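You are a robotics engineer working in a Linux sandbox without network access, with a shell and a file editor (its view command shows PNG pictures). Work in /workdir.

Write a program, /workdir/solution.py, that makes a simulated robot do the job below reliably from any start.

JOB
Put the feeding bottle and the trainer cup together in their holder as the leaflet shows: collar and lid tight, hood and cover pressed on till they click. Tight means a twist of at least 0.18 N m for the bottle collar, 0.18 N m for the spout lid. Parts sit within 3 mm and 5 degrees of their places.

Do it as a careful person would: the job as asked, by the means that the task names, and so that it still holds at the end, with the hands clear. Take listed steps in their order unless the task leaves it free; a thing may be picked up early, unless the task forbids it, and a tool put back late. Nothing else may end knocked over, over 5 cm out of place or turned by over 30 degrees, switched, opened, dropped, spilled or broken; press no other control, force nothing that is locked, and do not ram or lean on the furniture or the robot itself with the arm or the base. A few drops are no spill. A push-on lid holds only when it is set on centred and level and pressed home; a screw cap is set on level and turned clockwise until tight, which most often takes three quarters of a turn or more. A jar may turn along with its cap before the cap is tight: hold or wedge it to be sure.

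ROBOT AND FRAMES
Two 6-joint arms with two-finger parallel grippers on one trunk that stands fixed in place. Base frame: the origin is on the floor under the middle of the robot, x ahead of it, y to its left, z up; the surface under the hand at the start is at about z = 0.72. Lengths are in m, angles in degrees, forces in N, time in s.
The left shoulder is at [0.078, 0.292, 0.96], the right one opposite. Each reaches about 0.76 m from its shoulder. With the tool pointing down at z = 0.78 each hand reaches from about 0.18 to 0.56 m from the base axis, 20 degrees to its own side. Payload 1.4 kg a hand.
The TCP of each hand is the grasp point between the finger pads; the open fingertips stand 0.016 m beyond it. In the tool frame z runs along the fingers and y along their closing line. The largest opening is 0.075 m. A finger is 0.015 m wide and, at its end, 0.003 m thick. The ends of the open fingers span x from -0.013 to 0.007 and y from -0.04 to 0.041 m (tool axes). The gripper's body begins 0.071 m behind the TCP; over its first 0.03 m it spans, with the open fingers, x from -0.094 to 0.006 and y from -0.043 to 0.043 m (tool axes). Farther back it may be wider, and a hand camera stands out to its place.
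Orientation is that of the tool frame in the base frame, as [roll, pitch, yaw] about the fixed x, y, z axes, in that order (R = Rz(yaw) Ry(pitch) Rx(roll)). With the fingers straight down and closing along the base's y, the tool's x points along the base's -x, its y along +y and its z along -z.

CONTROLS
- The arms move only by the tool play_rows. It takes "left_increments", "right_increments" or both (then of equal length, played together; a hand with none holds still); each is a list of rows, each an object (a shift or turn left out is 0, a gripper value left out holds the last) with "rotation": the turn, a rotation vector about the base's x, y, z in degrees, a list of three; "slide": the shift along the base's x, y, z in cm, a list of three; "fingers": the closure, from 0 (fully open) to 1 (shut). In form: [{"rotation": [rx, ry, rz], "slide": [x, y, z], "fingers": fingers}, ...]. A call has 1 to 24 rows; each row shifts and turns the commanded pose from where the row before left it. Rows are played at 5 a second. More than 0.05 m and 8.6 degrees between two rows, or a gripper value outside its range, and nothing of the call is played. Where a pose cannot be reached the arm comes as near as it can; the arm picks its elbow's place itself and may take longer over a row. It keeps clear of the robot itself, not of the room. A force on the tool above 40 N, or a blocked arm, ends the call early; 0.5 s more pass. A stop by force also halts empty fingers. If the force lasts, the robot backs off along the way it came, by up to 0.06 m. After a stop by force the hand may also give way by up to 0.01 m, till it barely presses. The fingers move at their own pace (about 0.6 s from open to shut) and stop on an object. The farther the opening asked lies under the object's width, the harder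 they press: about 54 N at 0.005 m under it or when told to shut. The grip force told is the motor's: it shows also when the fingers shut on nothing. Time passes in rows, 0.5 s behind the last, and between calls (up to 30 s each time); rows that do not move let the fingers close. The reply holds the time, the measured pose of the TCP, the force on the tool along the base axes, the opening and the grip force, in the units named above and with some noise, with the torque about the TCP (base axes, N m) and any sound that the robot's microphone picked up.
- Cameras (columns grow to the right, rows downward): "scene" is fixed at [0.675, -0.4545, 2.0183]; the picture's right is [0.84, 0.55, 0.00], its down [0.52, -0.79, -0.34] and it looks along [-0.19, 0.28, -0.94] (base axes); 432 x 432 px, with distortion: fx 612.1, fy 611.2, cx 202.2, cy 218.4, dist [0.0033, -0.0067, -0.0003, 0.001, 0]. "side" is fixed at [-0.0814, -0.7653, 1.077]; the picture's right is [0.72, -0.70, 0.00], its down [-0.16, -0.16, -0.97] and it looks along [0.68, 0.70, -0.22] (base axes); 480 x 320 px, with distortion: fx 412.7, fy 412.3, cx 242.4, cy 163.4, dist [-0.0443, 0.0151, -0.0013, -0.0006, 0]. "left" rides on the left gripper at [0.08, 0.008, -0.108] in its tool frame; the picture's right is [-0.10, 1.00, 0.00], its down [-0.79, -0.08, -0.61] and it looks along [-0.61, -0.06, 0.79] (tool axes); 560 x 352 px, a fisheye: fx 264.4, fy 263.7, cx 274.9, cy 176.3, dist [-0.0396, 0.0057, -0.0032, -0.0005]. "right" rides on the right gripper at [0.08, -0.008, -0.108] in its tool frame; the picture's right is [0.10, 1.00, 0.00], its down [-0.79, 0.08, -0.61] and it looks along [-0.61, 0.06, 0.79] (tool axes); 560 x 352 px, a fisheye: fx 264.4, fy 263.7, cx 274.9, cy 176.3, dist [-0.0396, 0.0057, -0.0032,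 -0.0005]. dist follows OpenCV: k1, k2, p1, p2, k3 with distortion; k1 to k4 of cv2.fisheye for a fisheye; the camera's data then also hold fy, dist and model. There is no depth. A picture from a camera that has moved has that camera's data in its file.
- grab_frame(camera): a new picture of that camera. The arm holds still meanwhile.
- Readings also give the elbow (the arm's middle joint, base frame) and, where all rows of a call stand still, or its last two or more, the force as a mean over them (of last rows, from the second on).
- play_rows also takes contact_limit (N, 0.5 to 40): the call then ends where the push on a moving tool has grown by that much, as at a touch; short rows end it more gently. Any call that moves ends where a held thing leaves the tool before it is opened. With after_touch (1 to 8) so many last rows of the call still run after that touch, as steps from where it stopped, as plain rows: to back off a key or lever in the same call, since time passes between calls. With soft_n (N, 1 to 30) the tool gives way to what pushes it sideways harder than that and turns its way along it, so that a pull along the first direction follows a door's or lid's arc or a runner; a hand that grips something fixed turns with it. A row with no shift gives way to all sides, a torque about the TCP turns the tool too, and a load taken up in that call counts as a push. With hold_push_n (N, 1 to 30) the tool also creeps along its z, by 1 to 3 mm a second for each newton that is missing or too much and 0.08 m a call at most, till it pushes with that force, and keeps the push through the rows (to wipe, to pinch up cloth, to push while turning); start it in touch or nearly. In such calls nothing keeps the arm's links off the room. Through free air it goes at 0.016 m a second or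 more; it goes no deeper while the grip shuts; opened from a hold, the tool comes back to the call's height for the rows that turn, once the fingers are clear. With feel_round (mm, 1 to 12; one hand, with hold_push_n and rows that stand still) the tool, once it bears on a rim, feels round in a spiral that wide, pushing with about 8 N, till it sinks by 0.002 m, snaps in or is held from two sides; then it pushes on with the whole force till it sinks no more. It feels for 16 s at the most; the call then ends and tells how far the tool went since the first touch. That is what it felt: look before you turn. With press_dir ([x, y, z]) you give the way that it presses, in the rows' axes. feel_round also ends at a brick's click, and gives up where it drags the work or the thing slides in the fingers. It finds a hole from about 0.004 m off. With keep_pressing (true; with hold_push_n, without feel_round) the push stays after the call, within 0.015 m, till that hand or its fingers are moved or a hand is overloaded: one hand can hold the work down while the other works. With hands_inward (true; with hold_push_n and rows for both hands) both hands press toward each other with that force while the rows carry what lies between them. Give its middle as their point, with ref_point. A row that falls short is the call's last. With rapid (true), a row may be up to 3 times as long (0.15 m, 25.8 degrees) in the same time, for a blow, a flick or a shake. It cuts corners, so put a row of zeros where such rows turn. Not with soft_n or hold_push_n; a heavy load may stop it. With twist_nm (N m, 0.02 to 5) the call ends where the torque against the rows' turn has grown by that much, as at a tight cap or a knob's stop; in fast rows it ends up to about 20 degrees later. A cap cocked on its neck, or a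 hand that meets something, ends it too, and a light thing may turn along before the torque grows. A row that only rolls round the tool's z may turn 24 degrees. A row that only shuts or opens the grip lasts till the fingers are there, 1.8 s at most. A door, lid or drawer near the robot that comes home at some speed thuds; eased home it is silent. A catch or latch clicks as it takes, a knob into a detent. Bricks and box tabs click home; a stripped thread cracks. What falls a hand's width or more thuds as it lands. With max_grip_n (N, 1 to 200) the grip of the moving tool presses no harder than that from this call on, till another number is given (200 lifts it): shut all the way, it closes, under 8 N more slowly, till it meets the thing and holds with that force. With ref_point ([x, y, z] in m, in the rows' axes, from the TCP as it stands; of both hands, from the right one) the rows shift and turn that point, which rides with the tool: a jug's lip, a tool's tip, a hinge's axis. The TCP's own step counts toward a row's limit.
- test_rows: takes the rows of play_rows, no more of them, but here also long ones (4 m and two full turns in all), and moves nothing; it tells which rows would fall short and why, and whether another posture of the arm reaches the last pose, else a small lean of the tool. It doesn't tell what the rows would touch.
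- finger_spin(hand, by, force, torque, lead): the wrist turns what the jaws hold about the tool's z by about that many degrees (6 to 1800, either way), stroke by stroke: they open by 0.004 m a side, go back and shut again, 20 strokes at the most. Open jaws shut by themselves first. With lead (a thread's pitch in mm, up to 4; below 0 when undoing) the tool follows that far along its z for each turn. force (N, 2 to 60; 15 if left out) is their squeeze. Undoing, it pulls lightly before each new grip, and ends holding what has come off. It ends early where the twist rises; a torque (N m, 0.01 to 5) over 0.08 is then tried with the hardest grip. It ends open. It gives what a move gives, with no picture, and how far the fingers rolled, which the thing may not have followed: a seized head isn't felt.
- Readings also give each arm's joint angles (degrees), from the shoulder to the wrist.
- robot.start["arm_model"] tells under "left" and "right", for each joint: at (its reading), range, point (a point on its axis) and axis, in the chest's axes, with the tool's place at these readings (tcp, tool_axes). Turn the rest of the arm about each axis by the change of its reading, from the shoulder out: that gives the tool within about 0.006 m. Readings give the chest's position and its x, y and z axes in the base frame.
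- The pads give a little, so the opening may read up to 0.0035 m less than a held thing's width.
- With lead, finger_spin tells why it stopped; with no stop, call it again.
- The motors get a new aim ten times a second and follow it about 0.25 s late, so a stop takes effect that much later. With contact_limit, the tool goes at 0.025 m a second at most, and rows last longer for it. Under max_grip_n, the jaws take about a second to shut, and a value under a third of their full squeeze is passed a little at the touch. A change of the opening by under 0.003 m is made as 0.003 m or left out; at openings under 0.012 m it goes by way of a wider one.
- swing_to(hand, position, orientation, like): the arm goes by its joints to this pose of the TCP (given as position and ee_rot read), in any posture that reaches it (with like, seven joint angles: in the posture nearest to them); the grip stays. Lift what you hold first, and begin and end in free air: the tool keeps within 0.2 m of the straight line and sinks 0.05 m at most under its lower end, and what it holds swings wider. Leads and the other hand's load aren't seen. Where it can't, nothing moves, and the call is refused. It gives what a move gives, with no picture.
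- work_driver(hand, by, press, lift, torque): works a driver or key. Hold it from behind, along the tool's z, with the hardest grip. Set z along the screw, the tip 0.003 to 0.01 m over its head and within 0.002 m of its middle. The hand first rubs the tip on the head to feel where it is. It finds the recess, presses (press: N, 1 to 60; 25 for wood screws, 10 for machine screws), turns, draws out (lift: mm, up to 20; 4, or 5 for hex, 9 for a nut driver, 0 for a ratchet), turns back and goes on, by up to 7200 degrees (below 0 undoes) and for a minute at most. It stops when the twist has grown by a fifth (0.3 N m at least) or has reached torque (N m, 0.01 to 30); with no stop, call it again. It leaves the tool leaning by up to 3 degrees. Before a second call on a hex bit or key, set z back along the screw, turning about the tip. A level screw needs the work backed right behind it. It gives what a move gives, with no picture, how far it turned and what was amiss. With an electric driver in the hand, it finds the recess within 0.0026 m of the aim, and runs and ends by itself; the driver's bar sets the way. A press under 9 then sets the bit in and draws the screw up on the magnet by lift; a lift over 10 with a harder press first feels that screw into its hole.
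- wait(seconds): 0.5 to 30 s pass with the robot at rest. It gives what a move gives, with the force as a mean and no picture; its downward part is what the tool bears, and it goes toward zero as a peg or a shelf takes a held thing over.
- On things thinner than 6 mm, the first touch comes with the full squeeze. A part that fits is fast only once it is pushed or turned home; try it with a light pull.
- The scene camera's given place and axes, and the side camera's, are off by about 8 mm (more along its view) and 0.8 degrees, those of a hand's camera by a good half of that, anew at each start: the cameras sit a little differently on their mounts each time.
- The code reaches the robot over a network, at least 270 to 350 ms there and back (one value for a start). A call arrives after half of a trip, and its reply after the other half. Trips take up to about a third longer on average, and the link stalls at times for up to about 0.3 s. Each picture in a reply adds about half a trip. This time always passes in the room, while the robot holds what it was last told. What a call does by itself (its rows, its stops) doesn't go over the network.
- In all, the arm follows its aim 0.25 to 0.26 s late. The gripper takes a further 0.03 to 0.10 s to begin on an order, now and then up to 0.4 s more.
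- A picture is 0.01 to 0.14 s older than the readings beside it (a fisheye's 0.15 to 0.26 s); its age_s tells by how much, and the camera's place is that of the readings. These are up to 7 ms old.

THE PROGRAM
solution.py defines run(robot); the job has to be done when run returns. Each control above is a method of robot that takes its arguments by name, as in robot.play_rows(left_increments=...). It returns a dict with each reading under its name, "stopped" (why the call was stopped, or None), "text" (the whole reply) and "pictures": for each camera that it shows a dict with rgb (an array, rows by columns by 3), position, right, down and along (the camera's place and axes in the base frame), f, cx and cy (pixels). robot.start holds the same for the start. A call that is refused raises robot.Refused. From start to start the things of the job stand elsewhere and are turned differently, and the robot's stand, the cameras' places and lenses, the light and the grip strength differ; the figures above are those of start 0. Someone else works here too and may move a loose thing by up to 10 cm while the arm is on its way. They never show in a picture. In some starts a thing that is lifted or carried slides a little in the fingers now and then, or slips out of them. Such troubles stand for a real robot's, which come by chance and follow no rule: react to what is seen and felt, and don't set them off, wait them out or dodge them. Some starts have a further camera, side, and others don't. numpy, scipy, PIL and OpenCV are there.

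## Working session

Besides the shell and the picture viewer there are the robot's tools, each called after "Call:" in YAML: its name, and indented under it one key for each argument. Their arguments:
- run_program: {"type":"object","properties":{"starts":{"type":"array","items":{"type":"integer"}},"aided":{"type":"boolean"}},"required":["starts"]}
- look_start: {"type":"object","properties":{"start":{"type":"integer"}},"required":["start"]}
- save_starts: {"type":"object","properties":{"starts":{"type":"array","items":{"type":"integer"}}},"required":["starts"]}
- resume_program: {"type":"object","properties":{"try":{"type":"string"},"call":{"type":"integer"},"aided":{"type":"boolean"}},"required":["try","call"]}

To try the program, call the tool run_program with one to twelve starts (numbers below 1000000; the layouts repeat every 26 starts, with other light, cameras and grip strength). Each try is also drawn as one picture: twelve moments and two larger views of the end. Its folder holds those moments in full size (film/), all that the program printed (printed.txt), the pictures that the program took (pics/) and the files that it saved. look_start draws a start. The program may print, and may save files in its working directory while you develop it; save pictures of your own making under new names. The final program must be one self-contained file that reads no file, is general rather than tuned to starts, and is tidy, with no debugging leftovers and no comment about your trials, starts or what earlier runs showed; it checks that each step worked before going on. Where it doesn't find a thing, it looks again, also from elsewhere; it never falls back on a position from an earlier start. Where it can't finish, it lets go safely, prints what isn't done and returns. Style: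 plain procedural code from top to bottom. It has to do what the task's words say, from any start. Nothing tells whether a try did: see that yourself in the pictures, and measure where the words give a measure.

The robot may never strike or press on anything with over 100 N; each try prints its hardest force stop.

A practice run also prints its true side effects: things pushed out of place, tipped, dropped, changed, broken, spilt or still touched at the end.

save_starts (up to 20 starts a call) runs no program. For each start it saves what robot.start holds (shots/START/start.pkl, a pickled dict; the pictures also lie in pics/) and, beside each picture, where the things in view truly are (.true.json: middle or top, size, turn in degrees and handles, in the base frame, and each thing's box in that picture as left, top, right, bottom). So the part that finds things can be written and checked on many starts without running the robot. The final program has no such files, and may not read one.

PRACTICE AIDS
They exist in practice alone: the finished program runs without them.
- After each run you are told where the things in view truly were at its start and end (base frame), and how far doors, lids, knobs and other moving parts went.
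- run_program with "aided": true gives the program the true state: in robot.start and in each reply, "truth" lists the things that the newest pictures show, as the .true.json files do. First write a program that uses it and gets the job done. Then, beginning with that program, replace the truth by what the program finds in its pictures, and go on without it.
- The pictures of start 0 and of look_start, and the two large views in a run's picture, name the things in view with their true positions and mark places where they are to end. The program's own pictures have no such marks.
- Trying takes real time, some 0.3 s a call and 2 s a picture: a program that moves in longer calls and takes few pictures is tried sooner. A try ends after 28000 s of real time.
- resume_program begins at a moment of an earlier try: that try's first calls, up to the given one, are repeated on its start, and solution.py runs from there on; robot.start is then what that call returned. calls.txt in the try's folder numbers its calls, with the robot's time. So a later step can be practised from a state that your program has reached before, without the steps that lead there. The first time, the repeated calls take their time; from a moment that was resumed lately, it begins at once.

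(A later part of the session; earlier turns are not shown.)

Call:
run_program:
  starts: [18,19,20,21,22,23,24,25,4,7,11,12]
  aided: true

```text
start 18: the program ran to its end; ended at 982 s after 592 calls; force stops 0; side effects: none; picture: runs/024_start18/film.png
truly, at the start (base frame, m): feeding bottle middle [0.534, 0.118, 0.789], turned -90.0 degrees; vent tube middle [0.554, 0.0, 0.77], turned -90.0 degrees; bottle teat middle [0.432, 0.115, 0.746], turned -90.0 degrees; trainer cup middle [0.538, -0.165, 0.77], turned -90.0 degrees; handle ring middle [0.522, -0.258, 0.759], turned 0.0 degrees; bottle collar middle [0.432, 0.198, 0.737], turned -90.0 degrees; bottle hood middle [0.534, 0.202, 0.747], turned -90.0 degrees; spout lid middle [0.432, -0.178, 0.749], turned -90.0 degrees; spout cover middle [0.414, -0.265, 0.742], turned -90.0 degrees; twin holder middle [0.452, -0.03, 0.736], turned -90.0 degrees; drying tray middle [0.482, -0.03, 0.752], turned -90.0 degrees; screwdriver middle [0.58, -0.519, 0.731], turned 84.0 degrees; screwdriver middle [0.618, 0.401, 0.733], turned 42.0 degrees
truly, at the end (base frame, m): feeding bottle middle [0.45, 0.021, 0.794], turned 106.0 degrees; vent tube middle [0.45, 0.021, 0.825], turned 134.0 degrees; bottle teat middle [0.45, 0.021, 0.882], turned 72.0 degrees; trainer cup middle [0.449, -0.083, 0.775], turned -178.0 degrees; handle ring middle [0.449, -0.083, 0.777], turned -92.0 degrees; bottle collar middle [0.45, 0.021, 0.859], turned -116.0 degrees; bottle hood middle [0.45, 0.021, 0.888], turned -71.0 degrees; spout lid middle [0.449, -0.083, 0.826], turned -28.0 degrees; spout cover middle [0.449, -0.083, 0.841], turned -95.0 degrees; twin holder middle [0.45, -0.032, 0.736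], turned -91.0 degrees; drying tray middle [0.482, -0.03, 0.752], turned -90.0 degrees; screwdriver middle [0.618, 0.401, 0.733], turned 42.0 degrees; leaflet middle [0.715, -0.26, 0.853], turned -90.0 degrees; loose right pink cabinet door middle [0.592, 0.677, 0.855], turned 132.0 degrees
truly, parts that move: right teal door handle screw turns from 0 (shut) to 720 (open) degrees: 0 at the start, 0 to 0 on the way, 0 at the end; left teal door handle screw turns from 0 (shut) to 720 (open) degrees: -0 at the start, -0 to -0 on the way, -0 at the end; left teal door pivot pin slides from 0 (shut) to 8 (open) mm: -0 at the start, -0 to -0 on the way, -0 at the end; left pink door pivot pin slides from 0 (shut) to 8 (open) mm: -0 at the start, -0 to -0 on the way, -0 at the end; left orange cabinet door turns from 0 (shut) to 150 (open) degrees: 0 at the start, 0 to 0 on the way, 0 at the end; loose left panel upper front barb slides from 0 (shut) to 4 (open) mm: -0 at the start, -0 to -0 on the way, -0 at the end; loose right panel upper rear barb slides from 0 (shut) to 4 (open) mm: -0 at the start, -0 to -0 on the way, -0 at the end; right pink door pivot pin slides from 0 (shut) to 8 (open) mm: -0 at the start, -0 to -0 on the way, -0 at the end

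start 19: the program ran to its end; ended at 1029 s after 620 calls; force stops 0; side effects: none; picture: runs/024_start19/film.png
truly, at the start (base frame, m): feeding bottle middle [0.534, 0.268, 0.789], turned -90.0 degrees; vent tube middle [0.554, 0.15, 0.77], turned -90.0 degrees; bottle teat middle [0.432, 0.265, 0.746], turned -90.0 degrees; trainer cup middle [0.538, -0.015, 0.77], turned -90.0 degrees; handle ring middle [0.522, -0.108, 0.759], turned 0.0 degrees; bottle collar middle [0.432, 0.348, 0.737], turned -90.0 degrees; bottle hood middle [0.534, 0.352, 0.747], turned -90.0 degrees; spout lid middle [0.432, -0.028, 0.749], turned -90.0 degrees; spout cover middle [0.414, -0.115, 0.742], turned -90.0 degrees; twin holder middle [0.452, 0.12, 0.736], turned -90.0 degrees; drying tray middle [0.482, 0.12, 0.752], turned -90.0 degrees; screwdriver middle [0.58, -0.369, 0.731], turned 84.0 degrees; cabinet top panel middle [0.234, -0.715, 0.74], turned -94.0 degrees
truly, at the end (base frame, m): feeding bottle middle [0.453, 0.173, 0.794], turned 93.0 degrees; vent tube middle [0.454, 0.172, 0.825], turned 134.0 degrees; bottle teat middle [0.453, 0.173, 0.882], turned 73.0 degrees; trainer cup middle [0.451, 0.067, 0.775], turned 168.0 degrees; handle ring middle [0.451, 0.066, 0.777], turned -91.0 degrees; bottle collar middle [0.453, 0.173, 0.859], turned 147.0 degrees; bottle hood middle [0.453, 0.173, 0.888], turned -151.0 degrees; spout lid middle [0.451, 0.067, 0.826], turned -60.0 degrees; spout cover middle [0.451, 0.067, 0.841], turned -97.0 degrees; twin holder middle [0.452, 0.12, 0.736], turned -91.0 degrees; drying tray middle [0.482, 0.12, 0.752], turned -90.0 degrees; screwdriver middle [0.618, 0.551, 0.733], turned 42.0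 degrees; leaflet middle [0.715, -0.11, 0.853], turned -90.0 degrees; loose right pink cabinet door middle [0.592, 0.827, 0.855], turned 132.0 degrees
truly, parts that move: left teal door pivot pin slides from 0 (shut) to 8 (open) mm: -0 at the start, -0 to -0 on the way, -0 at the end; left teal door handle screw turns from 0 (shut) to 720 (open) degrees: -0 at the start, -0 to -0 on the way, -0 at the end; left pink door pivot pin slides from 0 (shut) to 8 (open) mm: -0 at the start, -0 to -0 on the way, -0 at the end; left orange cabinet door turns from 0 (shut) to 150 (open) degrees: 0 at the start, 0 to 0 on the way, 0 at the end; left orange door handle screw turns from 0 (shut) to 720 (open) degrees: 0 at the start, 0 to 0 on the way, 0 at the end; right orange cabinet door turns from 0 (shut) to 150 (open) degrees: 0 at the start, 0 to 0 on the way, 0 at the end; right orange door handle screw turns from 0 (shut) to 720 (open) degrees: 0 at the start, 0 to 0 on the way, 0 at the end

start 20: the program ran to its end; ended at 1002 s after 626 calls; force stops 0; side effects: none; picture: runs/024_start20/film.png
truly, at the start (base frame, m): feeding bottle middle [0.534, 0.168, 0.789], turned -90.0 degrees; vent tube middle [0.554, 0.05, 0.77], turned -90.0 degrees; bottle teat middle [0.432, 0.165, 0.746], turned -90.0 degrees; trainer cup middle [0.538, -0.115, 0.77], turned -90.0 degrees; handle ring middle [0.522, -0.208, 0.759], turned 0.0 degrees; bottle collar middle [0.432, 0.248, 0.737], turned -90.0 degrees; bottle hood middle [0.534, 0.252, 0.747], turned -90.0 degrees; spout lid middle [0.432, -0.128, 0.749], turned -90.0 degrees; spout cover middle [0.414, -0.215, 0.742], turned -90.0 degrees; twin holder middle [0.452, 0.02, 0.736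], turned -90.0 degrees; drying tray middle [0.482, 0.02, 0.752], turned -90.0 degrees; screwdriver middle [0.58, -0.469, 0.731], turned 84.0 degrees; cabinet top panel middle [0.234, -0.815, 0.74], turned -94.0 degrees; screwdriver middle [0.618, 0.451, 0.733], turned 42.0 degrees
truly, at the end (base frame, m): feeding bottle middle [0.453, 0.072, 0.794], turned -34.0 degrees; vent tube middle [0.453, 0.072, 0.825], turned -7.0 degrees; bottle teat middle [0.453, 0.072, 0.882], turned -71.0 degrees; trainer cup middle [0.452, -0.033, 0.775], turned 173.0 degrees; handle ring middle [0.452, -0.033, 0.777], turned -91.0 degrees; bottle collar middle [0.453, 0.072, 0.859], turned 101.0 degrees; bottle hood middle [0.453, 0.072, 0.888], turned -72.0 degrees; spout lid middle [0.452, -0.033, 0.826], turned -3.0 degrees; spout cover middle [0.452, -0.033, 0.841], turned -108.0 degrees; twin holder middle [0.452, 0.019, 0.736], turned -91.0 degrees; drying tray middle [0.482, 0.02, 0.752], turned -90.0 degrees; screwdriver middle [0.618, 0.451, 0.733], turned 42.0 degrees; leaflet middle [0.715, -0.21, 0.853], turned -90.0 degrees
truly, parts that move: left teal door handle screw turns from 0 (shut) to 720 (open) degrees: -0 at the start, -0 to -0 on the way, -0 at the end; left teal door pivot pin slides from 0 (shut) to 8 (open) mm: -0 at the start, -0 to -0 on the way, -0 at the end; left pink door pivot pin slides from 0 (shut) to 8 (open) mm: -0 at the start, -0 to -0 on the way, -0 at the end; left orange cabinet door turns from 0 (shut) to 150 (open) degrees: 0 at the start, 0 to 0 on the way, 0 at the end; loose left panel upper front barb slides from 0 (shut) to 4 (open) mm: -0 at the start, -0 to -0 on the way, -0 at the end; loose right panel upper rear barb slides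 from 0 (shut) to 4 (open) mm: -0 at the start, -0 to -0 on the way, -0 at the end; right orange cabinet door turns from 0 (shut) to 150 (open) degrees: 0 at the start, 0 to 0 on the way, 0 at the end; left orange door handle screw turns from 0 (shut) to 720 (open) degrees: 0 at the start, 0 to 0 on the way, 0 at the end

start 21: the program ran to its end; ended at 988 s after 625 calls; force stops 0; side effects: none; picture: runs/024_start21/film.png
truly, at the start (base frame, m): feeding bottle middle [0.534, 0.118, 0.789], turned -90.0 degrees; vent tube middle [0.554, 0.0, 0.77], turned -90.0 degrees; bottle teat middle [0.432, 0.115, 0.746], turned -90.0 degrees; trainer cup middle [0.538, -0.165, 0.77], turned -90.0 degrees; handle ring middle [0.522, -0.258, 0.759], turned 0.0 degrees; bottle collar middle [0.432, 0.198, 0.737], turned -90.0 degrees; bottle hood middle [0.534, 0.202, 0.747], turned -90.0 degrees; spout lid middle [0.432, -0.178, 0.749], turned -90.0 degrees; spout cover middle [0.414, -0.265, 0.742], turned -90.0 degrees; right pink door pivot pin middle [0.408, 0.649, 0.866], slid to -0.0 (shut 0.0, open 0.008); screwdriver middle [0.58, -0.519, 0.731], turned 84.0 degrees; cabinet top panel middle [0.234, -0.865, 0.74], turned -94.0 degrees; loose right pink cabinet door middle [0.592, 0.677, 0.855], turned 132.0 degrees; screwdriver middle [0.618, 0.401, 0.733], turned 42.0 degrees
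truly, at the end (base frame, m): feeding bottle middle [0.455, 0.021, 0.794], turned 91.0 degrees; vent tube middle [0.455, 0.021, 0.825], turned 112.0 degrees; bottle teat middle [0.456, 0.021, 0.882], turned 63.0 degrees; trainer cup middle [0.455, -0.083, 0.775], turned 148.0 degrees; handle ring middle [0.455, -0.083, 0.777], turned -92.0 degrees; bottle collar middle [0.455, 0.021, 0.859], turned -125.0 degrees; bottle hood middle [0.455, 0.021, 0.888], turned -105.0 degrees; spout lid middle [0.455, -0.083, 0.826], turned -24.0 degrees; spout cover middle [0.455, -0.083, 0.841], turned -107.0 degrees; twin holder middle [0.455, -0.032, 0.736], turned -91.0 degrees; drying tray middle [0.483, -0.03, 0.752], turned -90.0 degrees; screwdriver middle [0.618, 0.401, 0.733], turned 42.0 degrees; leaflet middle [0.715, -0.26, 0.853], turned -90.0 degrees
truly, parts that move: right pink door pivot pin slides from 0 (shut) to 8 (open) mm: -0 at the start, -0 to -0 on the way, -0 at the end; right pink door handle screw turns from 0 (shut) to 720 (open) degrees: 0 at the start, 0 to 0 on the way, 0 at the end; right teal door pivot pin slides from 0 (shut) to 8 (open) mm: -0 at the start, -0 to -0 on the way, -0 at the end; left teal door pivot pin slides from 0 (shut) to 8 (open) mm: -0 at the start, -0 to -0 on the way, -0 at the end; left teal door handle screw turns from 0 (shut) to 720 (open) degrees: -0 at the start, -0 to -0 on the way, -0 at the end; left pink door pivot pin slides from 0 (shut) to 8 (open) mm: -0 at the start, -0 to -0 on the way, -0 at the end; left orange cabinet door turns from 0 (shut) to 150 (open) degrees: 0 at the start, 0 to 0 on the way, 0 at the end; loose left panel upper front barb slides from 0 (shut) to 4 (open) mm: -0 at the start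, -0 to -0 on the way, -0 at the end

start 22: the program ran to its end; ended at 1005 s after 627 calls; force stops 0; side effects: none; picture: runs/024_start22/film.png
truly, at the start (base frame, m): feeding bottle middle [0.534, 0.268, 0.789], turned -90.0 degrees; vent tube middle [0.554, 0.15, 0.77], turned -90.0 degrees; bottle teat middle [0.432, 0.265, 0.746], turned -90.0 degrees; trainer cup middle [0.538, -0.015, 0.77], turned -90.0 degrees; handle ring middle [0.522, -0.108, 0.759], turned 0.0 degrees; bottle collar middle [0.432, 0.348, 0.737], turned -90.0 degrees; bottle hood middle [0.534, 0.352, 0.747], turned -90.0 degrees; spout lid middle [0.432, -0.028, 0.749], turned -90.0 degrees; spout cover middle [0.414, -0.115, 0.742], turned -90.0 degrees; twin holder middle [0.452, 0.12, 0.736], turned -90.0 degrees; drying tray middle [0.482, 0.12, 0.752], turned -90.0 degrees; screwdriver middle [0.58, -0.369, 0.731], turned 84.0 degrees; cabinet top panel middle [0.234, -0.715, 0.74], turned -94.0 degrees; screwdriver middle [0.618, 0.551, 0.733], turned 42.0 degrees; microfibre cloth middle [0.765, 0.27, 0.726], its own corners [[0.659, 0.309, 0.723], [0.681, 0.172, 0.732], [0.786, 0.339, 0.728], [0.846, 0.369, 0.724]], 62% lying open
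truly, at the end (base frame, m): feeding bottle middle [0.456, 0.172, 0.794], turned 95.0 degrees; vent tube middle [0.456, 0.172, 0.825], turned 133.0 degrees; bottle teat middle [0.456, 0.172, 0.882], turned 70.0 degrees; trainer cup middle [0.455, 0.068, 0.775], turned 164.0 degrees; handle ring middle [0.455, 0.068, 0.777], turned -90.0 degrees; bottle collar middle [0.456, 0.172, 0.859], turned 148.0 degrees; bottle hood middle [0.456, 0.172, 0.888], turned -160.0 degrees; spout lid middle [0.455, 0.068, 0.826], turned -55.0 degrees; spout cover middle [0.455, 0.068, 0.841], turned -91.0 degrees; twin holder middle [0.454, 0.12, 0.736], turned -91.0 degrees; drying tray middle [0.482, 0.12, 0.752], turned -90.0 degrees; screwdriver middle [0.618, 0.551, 0.733], turned 42.0 degrees; leaflet middle [0.715, -0.11, 0.853], turned -90.0 degrees; loose right pink cabinet door middle [0.592, 0.827, 0.855], turned 132.0 degrees
truly, parts that move: left teal door pivot pin slides from 0 (shut) to 8 (open) mm: -0 at the start, -0 to -0 on the way, -0 at the end; left teal door handle screw turns from 0 (shut) to 720 (open) degrees: -0 at the start, -0 to -0 on the way, -0 at the end; left pink door pivot pin slides from 0 (shut) to 8 (open) mm: -0 at the start, -0 to -0 on the way, -0 at the end; left orange cabinet door turns from 0 (shut) to 150 (open) degrees: 0 at the start, 0 to 0 on the way, 0 at the end; right orange cabinet door turns from 0 (shut) to 150 (open) degrees: 0 at the start, 0 to 0 on the way, 0 at the end; left orange door handle screw turns from 0 (shut) to 720 (open) degrees: 0 at the start, 0 to 0 on the way, 0 at the end; right orange door handle screw turns from 0 (shut) to 720 (open) degrees: 0 at the start, 0 to 0 on the way, 0 at the end

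start 23: the program ran to its end; ended at 1093 s after 682 calls; force stops 0; side effects: none; picture: runs/024_start23/film.png
truly, at the start (base frame, m): feeding bottle middle [0.534, 0.168, 0.789], turned -90.0 degrees; vent tube middle [0.554, 0.05, 0.77], turned -90.0 degrees; bottle teat middle [0.432, 0.165, 0.746], turned -90.0 degrees; trainer cup middle [0.538, -0.115, 0.77], turned -90.0 degrees; handle ring middle [0.522, -0.208, 0.759], turned 0.0 degrees; bottle collar middle [0.432, 0.248, 0.737], turned -90.0 degrees; bottle hood middle [0.534, 0.252, 0.747], turned -90.0 degrees; spout lid middle [0.432, -0.128, 0.749], turned -90.0 degrees; spout cover middle [0.414, -0.215, 0.742], turned -90.0 degrees; right pink door pivot pin middle [0.408, 0.699, 0.866], slid to -0.0 (shut 0.0, open 0.008); screwdriver middle [0.58, -0.469, 0.731], turned 84.0 degrees; screwdriver middle [0.618, 0.451, 0.733], turned 42.0 degrees; loose right pink cabinet door middle [0.592, 0.727, 0.855], turned 132.0 degrees
truly, at the end (base frame, m): feeding bottle middle [0.453, 0.07, 0.794], turned -34.0 degrees; vent tube middle [0.454, 0.071, 0.825], turned 0.0 degrees; bottle teat middle [0.454, 0.071, 0.882], turned -56.0 degrees; trainer cup middle [0.451, -0.035, 0.775], turned 154.0 degrees; handle ring middle [0.451, -0.035, 0.777], turned -91.0 degrees; bottle collar middle [0.453, 0.07, 0.859], turned 122.0 degrees; bottle hood middle [0.453, 0.07, 0.888], turned -66.0 degrees; spout lid middle [0.451, -0.035, 0.826], turned 14.0 degrees; spout cover middle [0.451, -0.035, 0.841], turned -66.0 degrees; twin holder middle [0.452, 0.018, 0.736], turned -91.0 degrees; drying tray middle [0.482, 0.019, 0.752], turned -90.0 degrees; screwdriver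 middle [0.618, 0.451, 0.733], turned 42.0 degrees; leaflet middle [0.715, -0.21, 0.853], turned -90.0 degrees; loose right pink cabinet door middle [0.592, 0.727, 0.855], turned 132.0 degrees
truly, parts that move: right pink door pivot pin slides from 0 (shut) to 8 (open) mm: -0 at the start, -0 to -0 on the way, -0 at the end; left teal door handle screw turns from 0 (shut) to 720 (open) degrees: -0 at the start, -0 to -0 on the way, -0 at the end; left teal door pivot pin slides from 0 (shut) to 8 (open) mm: -0 at the start, -0 to -0 on the way, -0 at the end; left pink door pivot pin slides from 0 (shut) to 8 (open) mm: -0 at the start, -0 to -0 on the way, -0 at the end; left orange cabinet door turns from 0 (shut) to 150 (open) degrees: 0 at the start, 0 to 0 on the way, 0 at the end; right orange cabinet door turns from 0 (shut) to 150 (open) degrees: 0 at the start, 0 to 0 on the way, 0 at the end; left orange door handle screw turns from 0 (shut) to 720 (open) degrees: 0 at the start, 0 to 0 on the way, 0 at the end; loose right panel upper rear barb slides from 0 (shut) to 4 (open) mm: -0 at the start, -0 to -0 on the way, -0 at the end

start 24: the program ran to its end; ended at 1188 s after 756 calls; force stops 0; side effects: none; picture: runs/024_start24/film.png
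truly, at the start (base frame, m): feeding bottle middle [0.534, 0.268, 0.789], turned -90.0 degrees; vent tube middle [0.554, 0.15, 0.77], turned -90.0 degrees; bottle teat middle [0.432, 0.265, 0.746], turned -90.0 degrees; trainer cup middle [0.538, -0.015, 0.77], turned -90.0 degrees; handle ring middle [0.522, -0.108, 0.759], turned 0.0 degrees; bottle collar middle [0.432, 0.348, 0.737], turned -90.0 degrees; bottle hood middle [0.534, 0.352, 0.747], turned -90.0 degrees; spout lid middle [0.432, -0.028, 0.749], turned -90.0 degrees; spout cover middle [0.414, -0.115, 0.742], turned -90.0 degrees; screwdriver middle [0.58, -0.369, 0.731], turned 84.0 degrees; twin holder middle [0.452, 0.12, 0.736], turned -90.0 degrees; cabinet top panel middle [0.234, -0.715, 0.74], turned -94.0 degrees; drying tray middle [0.482, 0.12, 0.752], turned -90.0 degrees
truly, at the end (base frame, m): feeding bottle middle [0.454, 0.166, 0.794], turned 96.0 degrees; vent tube middle [0.454, 0.166, 0.825], turned 138.0 degrees; bottle teat middle [0.454, 0.166, 0.882], turned 74.0 degrees; trainer cup middle [0.452, 0.062, 0.775], turned 176.0 degrees; handle ring middle [0.452, 0.063, 0.777], turned -91.0 degrees; bottle collar middle [0.454, 0.166, 0.859], turned 143.0 degrees; bottle hood middle [0.454, 0.166, 0.888], turned -162.0 degrees; spout lid middle [0.452, 0.062, 0.826], turned -49.0 degrees; spout cover middle [0.452, 0.062, 0.841], turned -92.0 degrees; twin holder middle [0.452, 0.114, 0.736], turned -92.0 degrees; drying tray middle [0.482, 0.119, 0.752], turned -90.0 degrees; screwdriver middle [0.618, 0.551, 0.733], turned 42.0 degrees; leaflet middle [0.715, -0.11, 0.853], turned -90.0 degrees
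truly, parts that move: right pink door handle screw turns from 0 (shut) to 720 (open) degrees: 0 at the start, 0 to 0 on the way, 0 at the end; left teal door pivot pin slides from 0 (shut) to 8 (open) mm: -0 at the start, -0 to -0 on the way, -0 at the end; left teal door handle screw turns from 0 (shut) to 720 (open) degrees: -0 at the start, -0 to -0 on the way, -0 at the end; left pink door pivot pin slides from 0 (shut) to 8 (open) mm: -0 at the start, -0 to -0 on the way, -0 at the end; left orange cabinet door turns from 0 (shut) to 150 (open) degrees: 0 at the start, 0 to 0 on the way, 0 at the end; right orange cabinet door turns from 0 (shut) to 150 (open) degrees: 0 at the start, 0 to 0 on the way, 0 at the end; left orange door handle screw turns from 0 (shut) to 720 (open) degrees: 0 at the start, 0 to 0 on the way, 0 at the end; right pink door pivot pin slides from 0 (shut) to 8 (open) mm: -0 at the start, -0 to -0 on the way, -0 at the end

start 25: the program ran to its end; ended at 976 s after 580 calls; force stops 0; side effects: none; picture: runs/024_start25/film.png
truly, at the start (base frame, m): feeding bottle middle [0.534, 0.168, 0.789], turned -90.0 degrees; vent tube middle [0.554, 0.05, 0.77], turned -90.0 degrees; bottle teat middle [0.432, 0.165, 0.746], turned -90.0 degrees; trainer cup middle [0.538, -0.115, 0.77], turned -90.0 degrees; handle ring middle [0.522, -0.208, 0.759], turned 0.0 degrees; bottle collar middle [0.432, 0.248, 0.737], turned -90.0 degrees; bottle hood middle [0.534, 0.252, 0.747], turned -90.0 degrees; spout lid middle [0.432, -0.128, 0.749], turned -90.0 degrees; spout cover middle [0.414, -0.215, 0.742], turned -90.0 degrees; screwdriver middle [0.58, -0.468, 0.731], turned 84.0 degrees; twin holder middle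 [0.452, 0.02, 0.736], turned -90.0 degrees; drying tray middle [0.482, 0.02, 0.752], turned -90.0 degrees; cabinet top panel middle [0.234, -0.815, 0.74], turned -94.0 degrees
truly, at the end (base frame, m): feeding bottle middle [0.453, 0.071, 0.794], turned 83.0 degrees; vent tube middle [0.453, 0.071, 0.825], turned 126.0 degrees; bottle teat middle [0.454, 0.071, 0.882], turned 61.0 degrees; trainer cup middle [0.453, -0.031, 0.775], turned 146.0 degrees; handle ring middle [0.453, -0.031, 0.777], turned -95.0 degrees; bottle collar middle [0.453, 0.071, 0.859], turned -122.0 degrees; bottle hood middle [0.453, 0.071, 0.888], turned -71.0 degrees; spout lid middle [0.453, -0.031, 0.826], turned -25.0 degrees; spout cover middle [0.453, -0.031, 0.841], turned -92.0 degrees; twin holder middle [0.453, 0.02, 0.736], turned -91.0 degrees; drying tray middle [0.482, 0.02, 0.752], turned -90.0 degrees; screwdriver middle [0.618, 0.451, 0.733], turned 42.0 degrees; leaflet middle [0.715, -0.21, 0.853], turned -90.0 degrees; loose right pink cabinet door middle [0.592, 0.727, 0.855], turned 132.0 degrees
truly, parts that move: right pink door pivot pin slides from 0 (shut) to 8 (open) mm: -0 at the start, -0 to -0 on the way, -0 at the end; left teal door handle screw turns from 0 (shut) to 720 (open) degrees: -0 at the start, -0 to -0 on the way, -0 at the end; left teal door pivot pin slides from 0 (shut) to 8 (open) mm: -0 at the start, -0 to -0 on the way, -0 at the end; left pink door pivot pin slides from 0 (shut) to 8 (open) mm: -0 at the start, -0 to -0 on the way, -0 at the end; left orange cabinet door turns from 0 (shut) to 150 (open) degrees: 0 at the start, 0 to 0 on the way, 0 at the end; loose left panel upper front barb slides from 0 (shut) to 4 (open) mm: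 -0 at the start, -0 to -0 on the way, -0 at the end; loose right panel upper rear barb slides from 0 (shut) to 4 (open) mm: -0 at the start, -0 to -0 on the way, -0 at the end; right orange cabinet door turns from 0 (shut) to 150 (open) degrees: 0 at the start, 0 to 0 on the way, 0 at the end

start 4: the program ran to its end; ended at 923 s after 573 calls; force stops 0; side effects: none; picture: runs/024_start4/film.png
truly, at the start (base frame, m): feeding bottle middle [0.534, 0.118, 0.789], turned -90.0 degrees; vent tube middle [0.554, 0.0, 0.77], turned -90.0 degrees; bottle teat middle [0.432, 0.115, 0.746], turned -90.0 degrees; trainer cup middle [0.538, -0.165, 0.77], turned -90.0 degrees; handle ring middle [0.522, -0.258, 0.759], turned 0.0 degrees; bottle collar middle [0.432, 0.198, 0.737], turned -90.0 degrees; bottle hood middle [0.534, 0.202, 0.747], turned -90.0 degrees; spout lid middle [0.432, -0.178, 0.749], turned -90.0 degrees; spout cover middle [0.414, -0.265, 0.742], turned -90.0 degrees; twin holder middle [0.452, -0.03, 0.736], turned -90.0 degrees; drying tray middle [0.482, -0.03, 0.752], turned -90.0 degrees; left teal door pivot pin middle [0.554, 0.497, 0.733], slid to -0.0 (shut 0.0, open 0.008); leaflet middle [0.72, -0.236, 0.853], turned -90.0 degrees; loose right pink cabinet door middle [0.592, 0.677, 0.855], turned 132.0 degrees; screwdriver middle [0.618, 0.401, 0.733], turned 42.0 degrees; screwdriver middle [0.58, -0.519, 0.731], turned 84.0 degrees
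truly, at the end (base frame, m): feeding bottle middle [0.453, 0.023, 0.794], turned 97.0 degrees; vent tube middle [0.453, 0.023, 0.825], turned 124.0 degrees; bottle teat middle [0.453, 0.022, 0.882], turned 65.0 degrees; trainer cup middle [0.451, -0.083, 0.775], turned 153.0 degrees; handle ring middle [0.451, -0.083, 0.777], turned -91.0 degrees; bottle collar middle [0.453, 0.023, 0.859], turned -116.0 degrees; bottle hood middle [0.453, 0.023, 0.888], turned -68.0 degrees; spout lid middle [0.451, -0.083, 0.826], turned -3.0 degrees; spout cover middle [0.451, -0.083, 0.841], turned -108.0 degrees; twin holder middle [0.452, -0.03, 0.736], turned -91.0 degrees; drying tray middle [0.482, -0.03, 0.752], turned -90.0 degrees; left teal door pivot pin middle [0.554, 0.497, 0.733], slid to -0.0 (shut 0.0, open 0.008); screwdriver middle [0.618, 0.401, 0.733], turned 42.0 degrees; leaflet middle [0.72, -0.236, 0.853], turned -90.0 degrees; loose right pink cabinet door middle [0.592, 0.677, 0.855], turned 132.0 degrees
truly, parts that move: left teal door pivot pin slides from 0 (shut) to 8 (open) mm: -0 at the start, -0 to -0 on the way, -0 at the end; right pink door handle screw turns from 0 (shut) to 720 (open) degrees: 0 at the start, 0 to 0 on the way, 0 at the end; right pink door pivot pin slides from 0 (shut) to 8 (open) mm: -0 at the start, -0 to -0 on the way, -0 at the end; right teal door pivot pin slides from 0 (shut) to 8 (open) mm: -0 at the start, -0 to -0 on the way, -0 at the end; left teal door handle screw turns from 0 (shut) to 720 (open) degrees: -0 at the start, -0 to -0 on the way, -0 at the end; left pink door pivot pin slides from 0 (shut) to 8 (open) mm: -0 at the start, -0 to -0 on the way, -0 at the end; loose left panel upper front barb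 slides from 0 (shut) to 4 (open) mm: -0 at the start, -0 to -0 on the way, -0 at the end; loose right panel upper rear barb slides from 0 (shut) to 4 (open) mm: -0 at the start, -0 to -0 on the way, -0 at the end

start 7: the program ran to its end; ended at 1410 s after 786 calls; force stops 0; side effects: none; picture: runs/024_start7/film.png
truly, at the start (base frame, m): feeding bottle middle [0.584, 0.168, 0.789], turned -90.0 degrees; vent tube middle [0.604, 0.05, 0.77], turned -90.0 degrees; bottle teat middle [0.482, 0.165, 0.746], turned -90.0 degrees; trainer cup middle [0.588, -0.115, 0.77], turned -90.0 degrees; handle ring middle [0.572, -0.208, 0.759], turned 0.0 degrees; bottle collar middle [0.482, 0.248, 0.737], turned -90.0 degrees; bottle hood middle [0.584, 0.252, 0.747], turned -90.0 degrees; spout lid middle [0.482, -0.128, 0.749], turned -90.0 degrees; spout cover middle [0.464, -0.215, 0.742], turned -90.0 degrees; twin holder middle [0.502, 0.02, 0.736], turned -90.0 degrees; drying tray middle [0.532, 0.02, 0.752], turned -90.0 degrees; screwdriver middle [0.63, -0.469, 0.731], turned 84.0 degrees; screwdriver middle [0.668, 0.451, 0.733], turned 42.0 degrees; cabinet top panel middle [0.284, -0.815, 0.74], turned -94.0 degrees
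truly, at the end (base frame, m): feeding bottle middle [0.504, 0.073, 0.794], turned 94.0 degrees; vent tube middle [0.504, 0.073, 0.825], turned 122.0 degrees; bottle teat middle [0.504, 0.073, 0.882], turned 70.0 degrees; trainer cup middle [0.503, -0.031, 0.775], turned -167.0 degrees; handle ring middle [0.503, -0.031, 0.777], turned -91.0 degrees; bottle collar middle [0.504, 0.073, 0.859], turned -129.0 degrees; bottle hood middle [0.504, 0.073, 0.888], turned -57.0 degrees; spout lid middle [0.503, -0.031, 0.826], turned 2.0 degrees; spout cover middle [0.523, -0.161, 0.742], turned 13.0 degrees; right pink door handle screw middle [0.491, 0.683, 0.884], turned to 0.0 degrees (shut 0.0, open 720.0); screwdriver middle [0.63, -0.469, 0.731], turned 84.0 degrees; screwdriver middle [0.668, 0.451, 0.733], turned 42.0 degrees
truly, parts that move: right pink door handle screw turns from 0 (shut) to 720 (open) degrees: 0 at the start, 0 to 0 on the way, 0 at the end; left teal door pivot pin slides from 0 (shut) to 8 (open) mm: -0 at the start, -0 to -0 on the way, -0 at the end; left teal door handle screw turns from 0 (shut) to 720 (open) degrees: -0 at the start, -0 to -0 on the way, -0 at the end; left pink door pivot pin slides from 0 (shut) to 8 (open) mm: -0 at the start, -0 to -0 on the way, -0 at the end; left orange cabinet door turns from 0 (shut) to 150 (open) degrees: 0 at the start, 0 to 0 on the way, 0 at the end; loose left panel upper front barb slides from 0 (shut) to 4 (open) mm: -0 at the start, -0 to -0 on the way, -0 at the end; loose right panel upper rear barb slides from 0 (shut) to 4 (open) mm: -0 at the start, -0 to -0 on the way, -0 at the end; left orange door handle screw turns from 0 (shut) to 720 (open) degrees: 0 at the start, 0 to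 0 on the way, 0 at the end

start 11: the program ran to its end; ended at 1000 s after 613 calls; force stops 0; side effects: none; picture: runs/024_start11/film.png
truly, at the start (base frame, m): feeding bottle middle [0.534, 0.168, 0.789], turned -90.0 degrees; vent tube middle [0.554, 0.05, 0.77], turned -90.0 degrees; bottle teat middle [0.432, 0.165, 0.746], turned -90.0 degrees; trainer cup middle [0.538, -0.115, 0.77], turned -90.0 degrees; handle ring middle [0.522, -0.208, 0.759], turned 0.0 degrees; bottle collar middle [0.432, 0.248, 0.737], turned -90.0 degrees; bottle hood middle [0.534, 0.252, 0.747], turned -90.0 degrees; spout lid middle [0.432, -0.128, 0.749], turned -90.0 degrees; spout cover middle [0.414, -0.215, 0.742], turned -90.0 degrees; twin holder middle [0.452, 0.02, 0.736], turned -90.0 degrees; drying tray middle [0.482, 0.02, 0.752], turned -90.0 degrees; leaflet middle [0.717, -0.189, 0.853], turned -90.0 degrees; screwdriver middle [0.58, -0.469, 0.731], turned 84.0 degrees
truly, at the end (base frame, m): feeding bottle middle [0.453, 0.071, 0.794], turned 93.0 degrees; vent tube middle [0.453, 0.072, 0.825], turned 113.0 degrees; bottle teat middle [0.453, 0.072, 0.882], turned 68.0 degrees; trainer cup middle [0.452, -0.033, 0.775], turned 147.0 degrees; handle ring middle [0.452, -0.032, 0.777], turned -91.0 degrees; bottle collar middle [0.453, 0.071, 0.859], turned -123.0 degrees; bottle hood middle [0.453, 0.071, 0.888], turned -57.0 degrees; spout lid middle [0.452, -0.033, 0.826], turned -5.0 degrees; spout cover middle [0.452, -0.033, 0.841], turned -87.0 degrees; twin holder middle [0.452, 0.019, 0.736], turned -91.0 degrees; drying tray middle [0.482, 0.02, 0.752], turned -90.0 degrees; screwdriver middle [0.618, 0.451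, 0.733], turned 42.0 degrees; leaflet middle [0.717, -0.189, 0.853], turned -90.0 degrees; loose right pink cabinet door middle [0.592, 0.727, 0.855], turned 132.0 degrees
truly, parts that move: right pink door pivot pin slides from 0 (shut) to 8 (open) mm: -0 at the start, -0 to -0 on the way, -0 at the end; left teal door handle screw turns from 0 (shut) to 720 (open) degrees: -0 at the start, -0 to -0 on the way, -0 at the end; left teal door pivot pin slides from 0 (shut) to 8 (open) mm: -0 at the start, -0 to -0 on the way, -0 at the end; left pink door pivot pin slides from 0 (shut) to 8 (open) mm: -0 at the start, -0 to -0 on the way, -0 at the end; left orange cabinet door turns from 0 (shut) to 150 (open) degrees: 0 at the start, 0 to 0 on the way, 0 at the end; loose left panel upper front barb slides from 0 (shut) to 4 (open) mm: -0 at the start, -0 to -0 on the way, -0 at the end; loose right panel upper rear barb slides from 0 (shut) to 4 (open) mm: -0 at the start, -0 to -0 on the way, -0 at the end; right orange cabinet door turns from 0 (shut) to 150 (open) degrees: 0 at the start, 0 to 0 on the way, 0 at the end

start 12: the program ran to its end; ended at 1213 s after 741 calls; force stops 0; side effects: fb lid is still touched; fb cover is still touched; picture: runs/024_start12/film.png
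truly, at the start (base frame, m): feeding bottle middle [0.584, 0.168, 0.789], turned -90.0 degrees; vent tube middle [0.604, 0.05, 0.77], turned -90.0 degrees; bottle teat middle [0.482, 0.165, 0.746], turned -90.0 degrees; trainer cup middle [0.588, -0.115, 0.77], turned -90.0 degrees; handle ring middle [0.572, -0.208, 0.759], turned 0.0 degrees; bottle collar middle [0.482, 0.248, 0.737], turned -90.0 degrees; bottle hood middle [0.584, 0.252, 0.747], turned -90.0 degrees; spout lid middle [0.482, -0.128, 0.749], turned -90.0 degrees; spout cover middle [0.464, -0.215, 0.742], turned -90.0 degrees; twin holder middle [0.502, 0.02, 0.736], turned -90.0 degrees; drying tray middle [0.532, 0.02, 0.752], turned -90.0 degrees; leaflet middle [0.77, -0.208, 0.853], turned -92.0 degrees; screwdriver middle [0.63, -0.469, 0.731], turned 84.0 degrees
truly, at the end (base frame, m): feeding bottle middle [0.501, 0.068, 0.794], turned 86.0 degrees; vent tube middle [0.502, 0.068, 0.825], turned 122.0 degrees; bottle teat middle [0.502, 0.068, 0.882], turned 62.0 degrees; trainer cup middle [0.421, -0.175, 0.781], turned -141.0 degrees; handle ring middle [0.422, -0.175, 0.782], turned -23.0 degrees; bottle collar middle [0.501, 0.068, 0.859], turned -120.0 degrees; bottle hood middle [0.501, 0.068, 0.888], turned -72.0 degrees; spout lid middle [0.436, -0.172, 0.83], turned 64.0 degrees; spout cover middle [0.441, -0.171, 0.844], turned -10.0 degrees; twin holder middle [0.5, 0.015, 0.736], turned -92.0 degrees; drying tray middle [0.533, 0.02, 0.752], turned -90.0 degrees; leaflet middle [0.77, -0.208, 0.853], turned -92.0 degrees; screwdriver middle [0.63, -0.469, 0.731], turned 84.0 degrees; right pink door handle screw middle [0.491, 0.683, 0.884], turned to 0.0 degrees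 (shut 0.0, open 720.0); right pink door pivot pin middle [0.458, 0.699, 0.866], slid to -0.0 (shut 0.0, open 0.008); screwdriver middle [0.668, 0.451, 0.733], turned 42.0 degrees
truly, parts that move: right pink door handle screw turns from 0 (shut) to 720 (open) degrees: 0 at the start, 0 to 0 on the way, 0 at the end; right pink door pivot pin slides from 0 (shut) to 8 (open) mm: -0 at the start, -0 to -0 on the way, -0 at the end; left teal door pivot pin slides from 0 (shut) to 8 (open) mm: -0 at the start, -0 to -0 on the way, -0 at the end; left teal door handle screw turns from 0 (shut) to 720 (open) degrees: -0 at the start, -0 to -0 on the way, -0 at the end; left pink door pivot pin slides from 0 (shut) to 8 (open) mm: -0 at the start, -0 to -0 on the way, -0 at the end; left orange cabinet door turns from 0 (shut) to 150 (open) degrees: 0 at the start, 0 to 0 on the way, 0 at the end; loose left panel upper front barb slides from 0 (shut) to 4 (open) mm: -0 at the start, -0 to -0 on the way, -0 at the end; left orange door handle screw turns from 0 (shut) to 720 (open) degrees: 0 at the start, 0 to 0 on the way, 0 at the end
```

```bash
cd /workdir; cp -r src tmp/src_024; python3 summ.py 024
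```

```text
024_start4 #573  | bottle l22. | vent r30. | teat l22 L#112. | collar l22. t5:0.28 | hood l22. snap24.6 | cup r22. | ring r22. | lid r30. t4:0.31 h52 h-0 | cover r22 !!#534 slide cover 1 0.92 0.93 [-4.3 0.3 5. 0.2 -0.7 -0.1] !!#542 slide cover 2 0.82 0.83 [ 3.7 -0.3 -3.5 -0.4 6.8 0.1]. snap18.1 !!#573 final ['vent', 'teat'] [] 0.1 !!#573 TypeError: can't multiply sequence by non-int of type 'numpy.bool'
024_start7 #786  | bottle l30. | vent l38. | teat l22 L#106. | collar l22. t5:0.38 | hood l22. snap18.3 | cup r30. | ring r22 d-0.3/0.6. | lid r30. t4:0.22 t5:0.28 h-38 h0 | cover r22 !!#550 cover has been moved. | cover r22 !!#565 slide cover 1 0.93 0.93 [-4. 0.5 4.7 0.1 -2.4 -0. ] !!#579 examine cover [((1.0), 0), ((0.69), 90), ((0.68), 111), ((0.67), 90), ((0.66), 121), ((0.6 !!#581 examine cover [((2.0), 0), ((1.49), 127), ((1.49), 85), ((1.48), 95), ((1.47), 129), ((1.4 | cover r22 !!#592 slide cover 1 0.92 0.92 [-4.5 0.6 4.8 0.1 -1.9 -0. ] !!#607 examine cover [((0.99), 0), ((0.75), 105), ((0.72), 108), ((0.67), 89), ((0.61), 106), ((0 !!#609 examine cover [((1.96), 0), ((1.48), 116), ((1.44), 119), ((1.41), 86), ((1.37), 91), ((1. | cover r22 !!#618 slide cover 1 0.89 0.89 [-4.2 0.3 4.6 0.2 -2.7 -0.1] !!#632 examine cover [((1.0), 0), ((0.7), 109), ((0.69), 88), ((0.63), 89), ((0.62), 122), ((0.61 !!#634 examine cover [((2.0), 0), ((1.5), 128), ((1.47), 125), ((1.46), 85), ((1.45), 78), ((1.41 | cover r22 !!#644 slide cover 1 0.91 0.91 [-4.2 0.6 4.7 0.2 1.2 -0.1] !!#659 examine cover [((1.0), 0), ((0.7), 104), ((0.67), 85), ((0.64), 94), ((0.63), 89), ((0.61) !!#661 examine cover [((1.97), 0), ((1.49), 85), ((1.46), 117), ((1.39), 83), ((1.37), 85), ((1.3 | cover r22 !!#673 slide cover 1 0.91 0.91 [-4.6 0.5 4.9 -0. -1.9 0. ] !!#686 examine cover [((1.0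), 0), ((0.7), 84), ((0.7), 107), ((0.67), 94), ((0.57), 91), ((0.56), !!#688 examine cover [((1.97), 0), ((1.54), 83), ((1.46), 117), ((1.38), 102), ((1.3), 84), ((1.3 | cover r22 !!#697 slide cover 1 0.91 0.91 [-4.4 0.4 4.9 0.2 -1.8 -0.1] !!#710 examine cover [((1.0), 0), ((0.72), 88), ((0.67), 109), ((0.65), 89), ((0.65), 104), ((0.6 !!#712 examine cover [((2.0), 0), ((1.48), 84), ((1.46), 80), ((1.45), 124), ((1.43), 119), ((1.4 | cover r22 !!#722 slide cover 1 0.91 0.91 [-4. 0.6 4.8 0.1 1.4 -0. ] !!#736 examine cover [((1.0), 0), ((0.71), 103), ((0.7), 92), ((0.66), 87), ((0.64), 102), ((0.62 !!#738 examine cover [((1.96), 0), ((1.5), 82), ((1.44), 116), ((1.43), 94), ((1.38), 90), ((1.34 | cover r22 !!#748 slide cover 1 0.91 0.91 [-4.4 0.6 5.1 0.1 -1.3 -0. ] !!#762 examine cover [((1.0), 0), ((0.71), 100), ((0.69), 92), ((0.65), 87), ((0.65), 82), ((0.62 !!#764 examine cover [((1.98), 0), ((1.5), 82), ((1.44), 113), ((1.44), 84), ((1.42), 83), ((1.4) | cover r22 !!#774 slide cover 1 0.91 0.91 [-4.2 0.4 4.6 0. -1.2 -0. ] !!#786 Not done: cover.
024_start11 #613  | bottle l22. | vent l22. | teat l22 L#120 d-1.4/7.0 d-0.1/0.2. | collar l22. t5:0.39 | hood l22 d-1.8/0.2. snap24. | cup r22. | ring r22. | lid r30. t4:0.29 h22 h1 | cover r22 !!#565 slide cover 1 0.93 0.93 [-4.3 0.3 4.7 0.1 -2.9 -0. ]. snap23.4 !!#613 final ['vent', 'teat'] [] -0.5 !!#613 TypeError: can't multiply sequence by non-int of type 'numpy.bool'
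024_start12 #741  | bottle l30. | vent l38. | teat l22 L#116. | collar l22. t5:0.37 | hood l22. snap27.8 | cup r22. | ring r22. | lid r30. t10:0.24 t11:0.34 h-3 h0 | cover r22. snap4.7 !!#673 right hand was stopped: stopped in row 3 (right hand): the arm was blocked; the commanded  !!#682 right hand does not get to its place. !!#689 right hand was stopped: stopped in row 3 (right hand): the arm was blocked; the commanded  !!#696 right hand does not get to its place. !!#703 right hand does not get to its place. !!#710 right hand does not get to its place. !!#717 right hand does not get to its place. !!#724 right hand does not get to its place. !!#728 right hand was stopped: stopped in row 5 (right hand): the arm was blocked (hand on someth !!#735 right hand does not get to its place. !!#741 Giving up: the right hand was stopped: out of reach. !!#741 Not done: cover.
024_start18 #592  | bottle l22. | vent r30 !!#67 slide vent 1 0.81 0.84 [-7.3 -0.9 4.9 0.2 -4.9 -0.1]. | teat l22 L#112. | collar l22. t5:0.31 | hood l22. snap26.4 | cup r22. | ring r22. | lid r22. t5:0.36 h-57 h-1 | cover r22 !!#551 slide cover 1 0.93 0.93 [-4.2 0.2 4.7 -0. 0.5 0. ]. snap21.8 !!#592 final ['vent', 'teat'] [] -0.8 !!#592 TypeError: can't multiply sequence by non-int of type 'numpy.bool'
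024_start19 #620  | bottle l22. | vent l22. | teat l22 d-0.1/0.1 d0.0/1.3. | collar l22. t5:0.30 | hood l22. snap27.1 | cup r30. | ring r30. | lid r30 d-0.4/0.4. t4:0.31 h23 h1 | cover l22 !!#585 slide cover 2 0.65 0.66 [ 3.8 0.7 -3.6 0.1 6.3 -0. ]. snap18.1 !!#620 final ['vent', 'teat'] [] 0.2 !!#620 TypeError: can't multiply sequence by non-int of type 'numpy.bool'
024_start20 #626  | bottle l22. | vent l30. | teat l22. | collar l22. t5:0.26 t6:0.38 | hood l22 !!#301 slide hood 1 0.87 0.91 [-4.5 -0.2 3.7 0.2 -2.3 -0.1]. snap19.4 | cup r22. | ring r22 d-0.3/0.6 d-1.6/0.4. | lid r30. t4:0.34 h34 h1 | cover r22 !!#583 slide cover 1 0.92 0.92 [-4.3 0.6 5.1 0.3 -0.7 -0.1]. snap12.7 !!#626 final ['vent', 'teat'] [] 0.2 !!#626 TypeError: can't multiply sequence by non-int of type 'numpy.bool'
024_start21 #625  | bottle l22 !!#29 slide bottle 1 0.43 0.87 [ 4.7 1. 10.6 -0.5 -0.6 0.2]. | vent r30. | teat l22 !!#140 slide teat 2 0.92 0.92 [ 1.4 0.1 -0.8 -0.5 9.8 0.3] d-0.9/10.3 L#140 d-1.2/6.9. | collar l22. t5:0.33 | hood l22 !!#302 hood has been moved. | hood l22. snap21.8 | cup r22. | ring r22. | lid r30. t5:0.42 h-35 h-1 | cover r22 !!#588 slide cover 2 0.83 0.83 [ 3. -0.3 -2.9 -0.4 6.2 0.1]. snap17. !!#625 final ['vent', 'teat'] [] -1.2 !!#625 TypeError: can't multiply sequence by non-int of type 'numpy.bool'
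024_start22 #627  | bottle l22. | vent l22. | teat l22 d0.2/0.3 d-0.6/5.6 d0.6/1.2. | collar l22. t5:0.32 | hood l22 !!#312 slide hood 1 0.81 0.89 [-4.6 0.1 3.9 -0.2 -3.6 0.1]. snap25.6 | cup r30 d-2.0/0.5. | ring r30. | lid r30. t4:0.35 h75 h1 | cover l22 !!#592 slide cover 2 0.67 0.67 [ 3.5 0.6 -3.7 0.2 5.8 -0.1]. snap19.5 !!#627 final ['vent', 'teat'] [] 0.7 !!#627 TypeError: can't multiply sequence by non-int of type 'numpy.bool'
024_start23 #682  | bottle l22. | vent l30. | teat l22 L#114. | collar l22 d-0.7/0.9. t5:0.27 t6:0.36 | hood l22. snap20.9 | cup r22. | ring r22. | lid r22 d-1.7/0.6 d-1.3/0.5 d0.2/0.5 d-0.0/0.8. t4:0.26 t5:0.28 h-80 h-0 | cover r22 !!#634 slide cover 1 0.90 0.93 [-4.1 0.1 4.2 -0. -4.8 0. ] !!#642 slide cover 2 0.76 0.77 [ 3.4 0. -3.2 0.2 5.2 -0.1]. snap21.6 !!#682 final ['vent', 'teat'] [] -0.2 !!#682 TypeError: can't multiply sequence by non-int of type 'numpy.bool'
024_start24 #756  | bottle l22. | vent l22. | teat l22. | collar l22. t5:0.30 | hood l22. snap20.2 | cup r30 d-0.2/0.4. | ring r30 d-1.1/0.4. | lid r30. !!#498 lid is not where it was. !!#514 right hand does not get to its place. !!#534 right hand does not get to its place. t8:0.22 t9:0.28 h25 h1 | cover l22. snap10.8 !!#756 final ['vent', 'teat'] [] 0.8 !!#756 TypeError: can't multiply sequence by non-int of type 'numpy.bool'
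024_start25 #580  | bottle l22. | vent l30. | teat l22 L#112. | collar l22. t5:0.37 | hood l22. snap23.3 | cup r22 d-2.0/0.2 | ring r22. | lid r30. t5:0.31 h-34 h-0 | cover r22 !!#539 slide cover 1 0.93 0.93 [-4.4 0.2 4.2 0.1 -2. -0. ] !!#547 slide cover 2 0.74 0.74 [ 3.6 -0.9 -3.4 -0.4 6.4 0.1]. snap17.2 !!#580 final ['vent', 'teat'] [] -4.2 !!#580 TypeError: can't multiply sequence by non-int of type 'numpy.bool'
```

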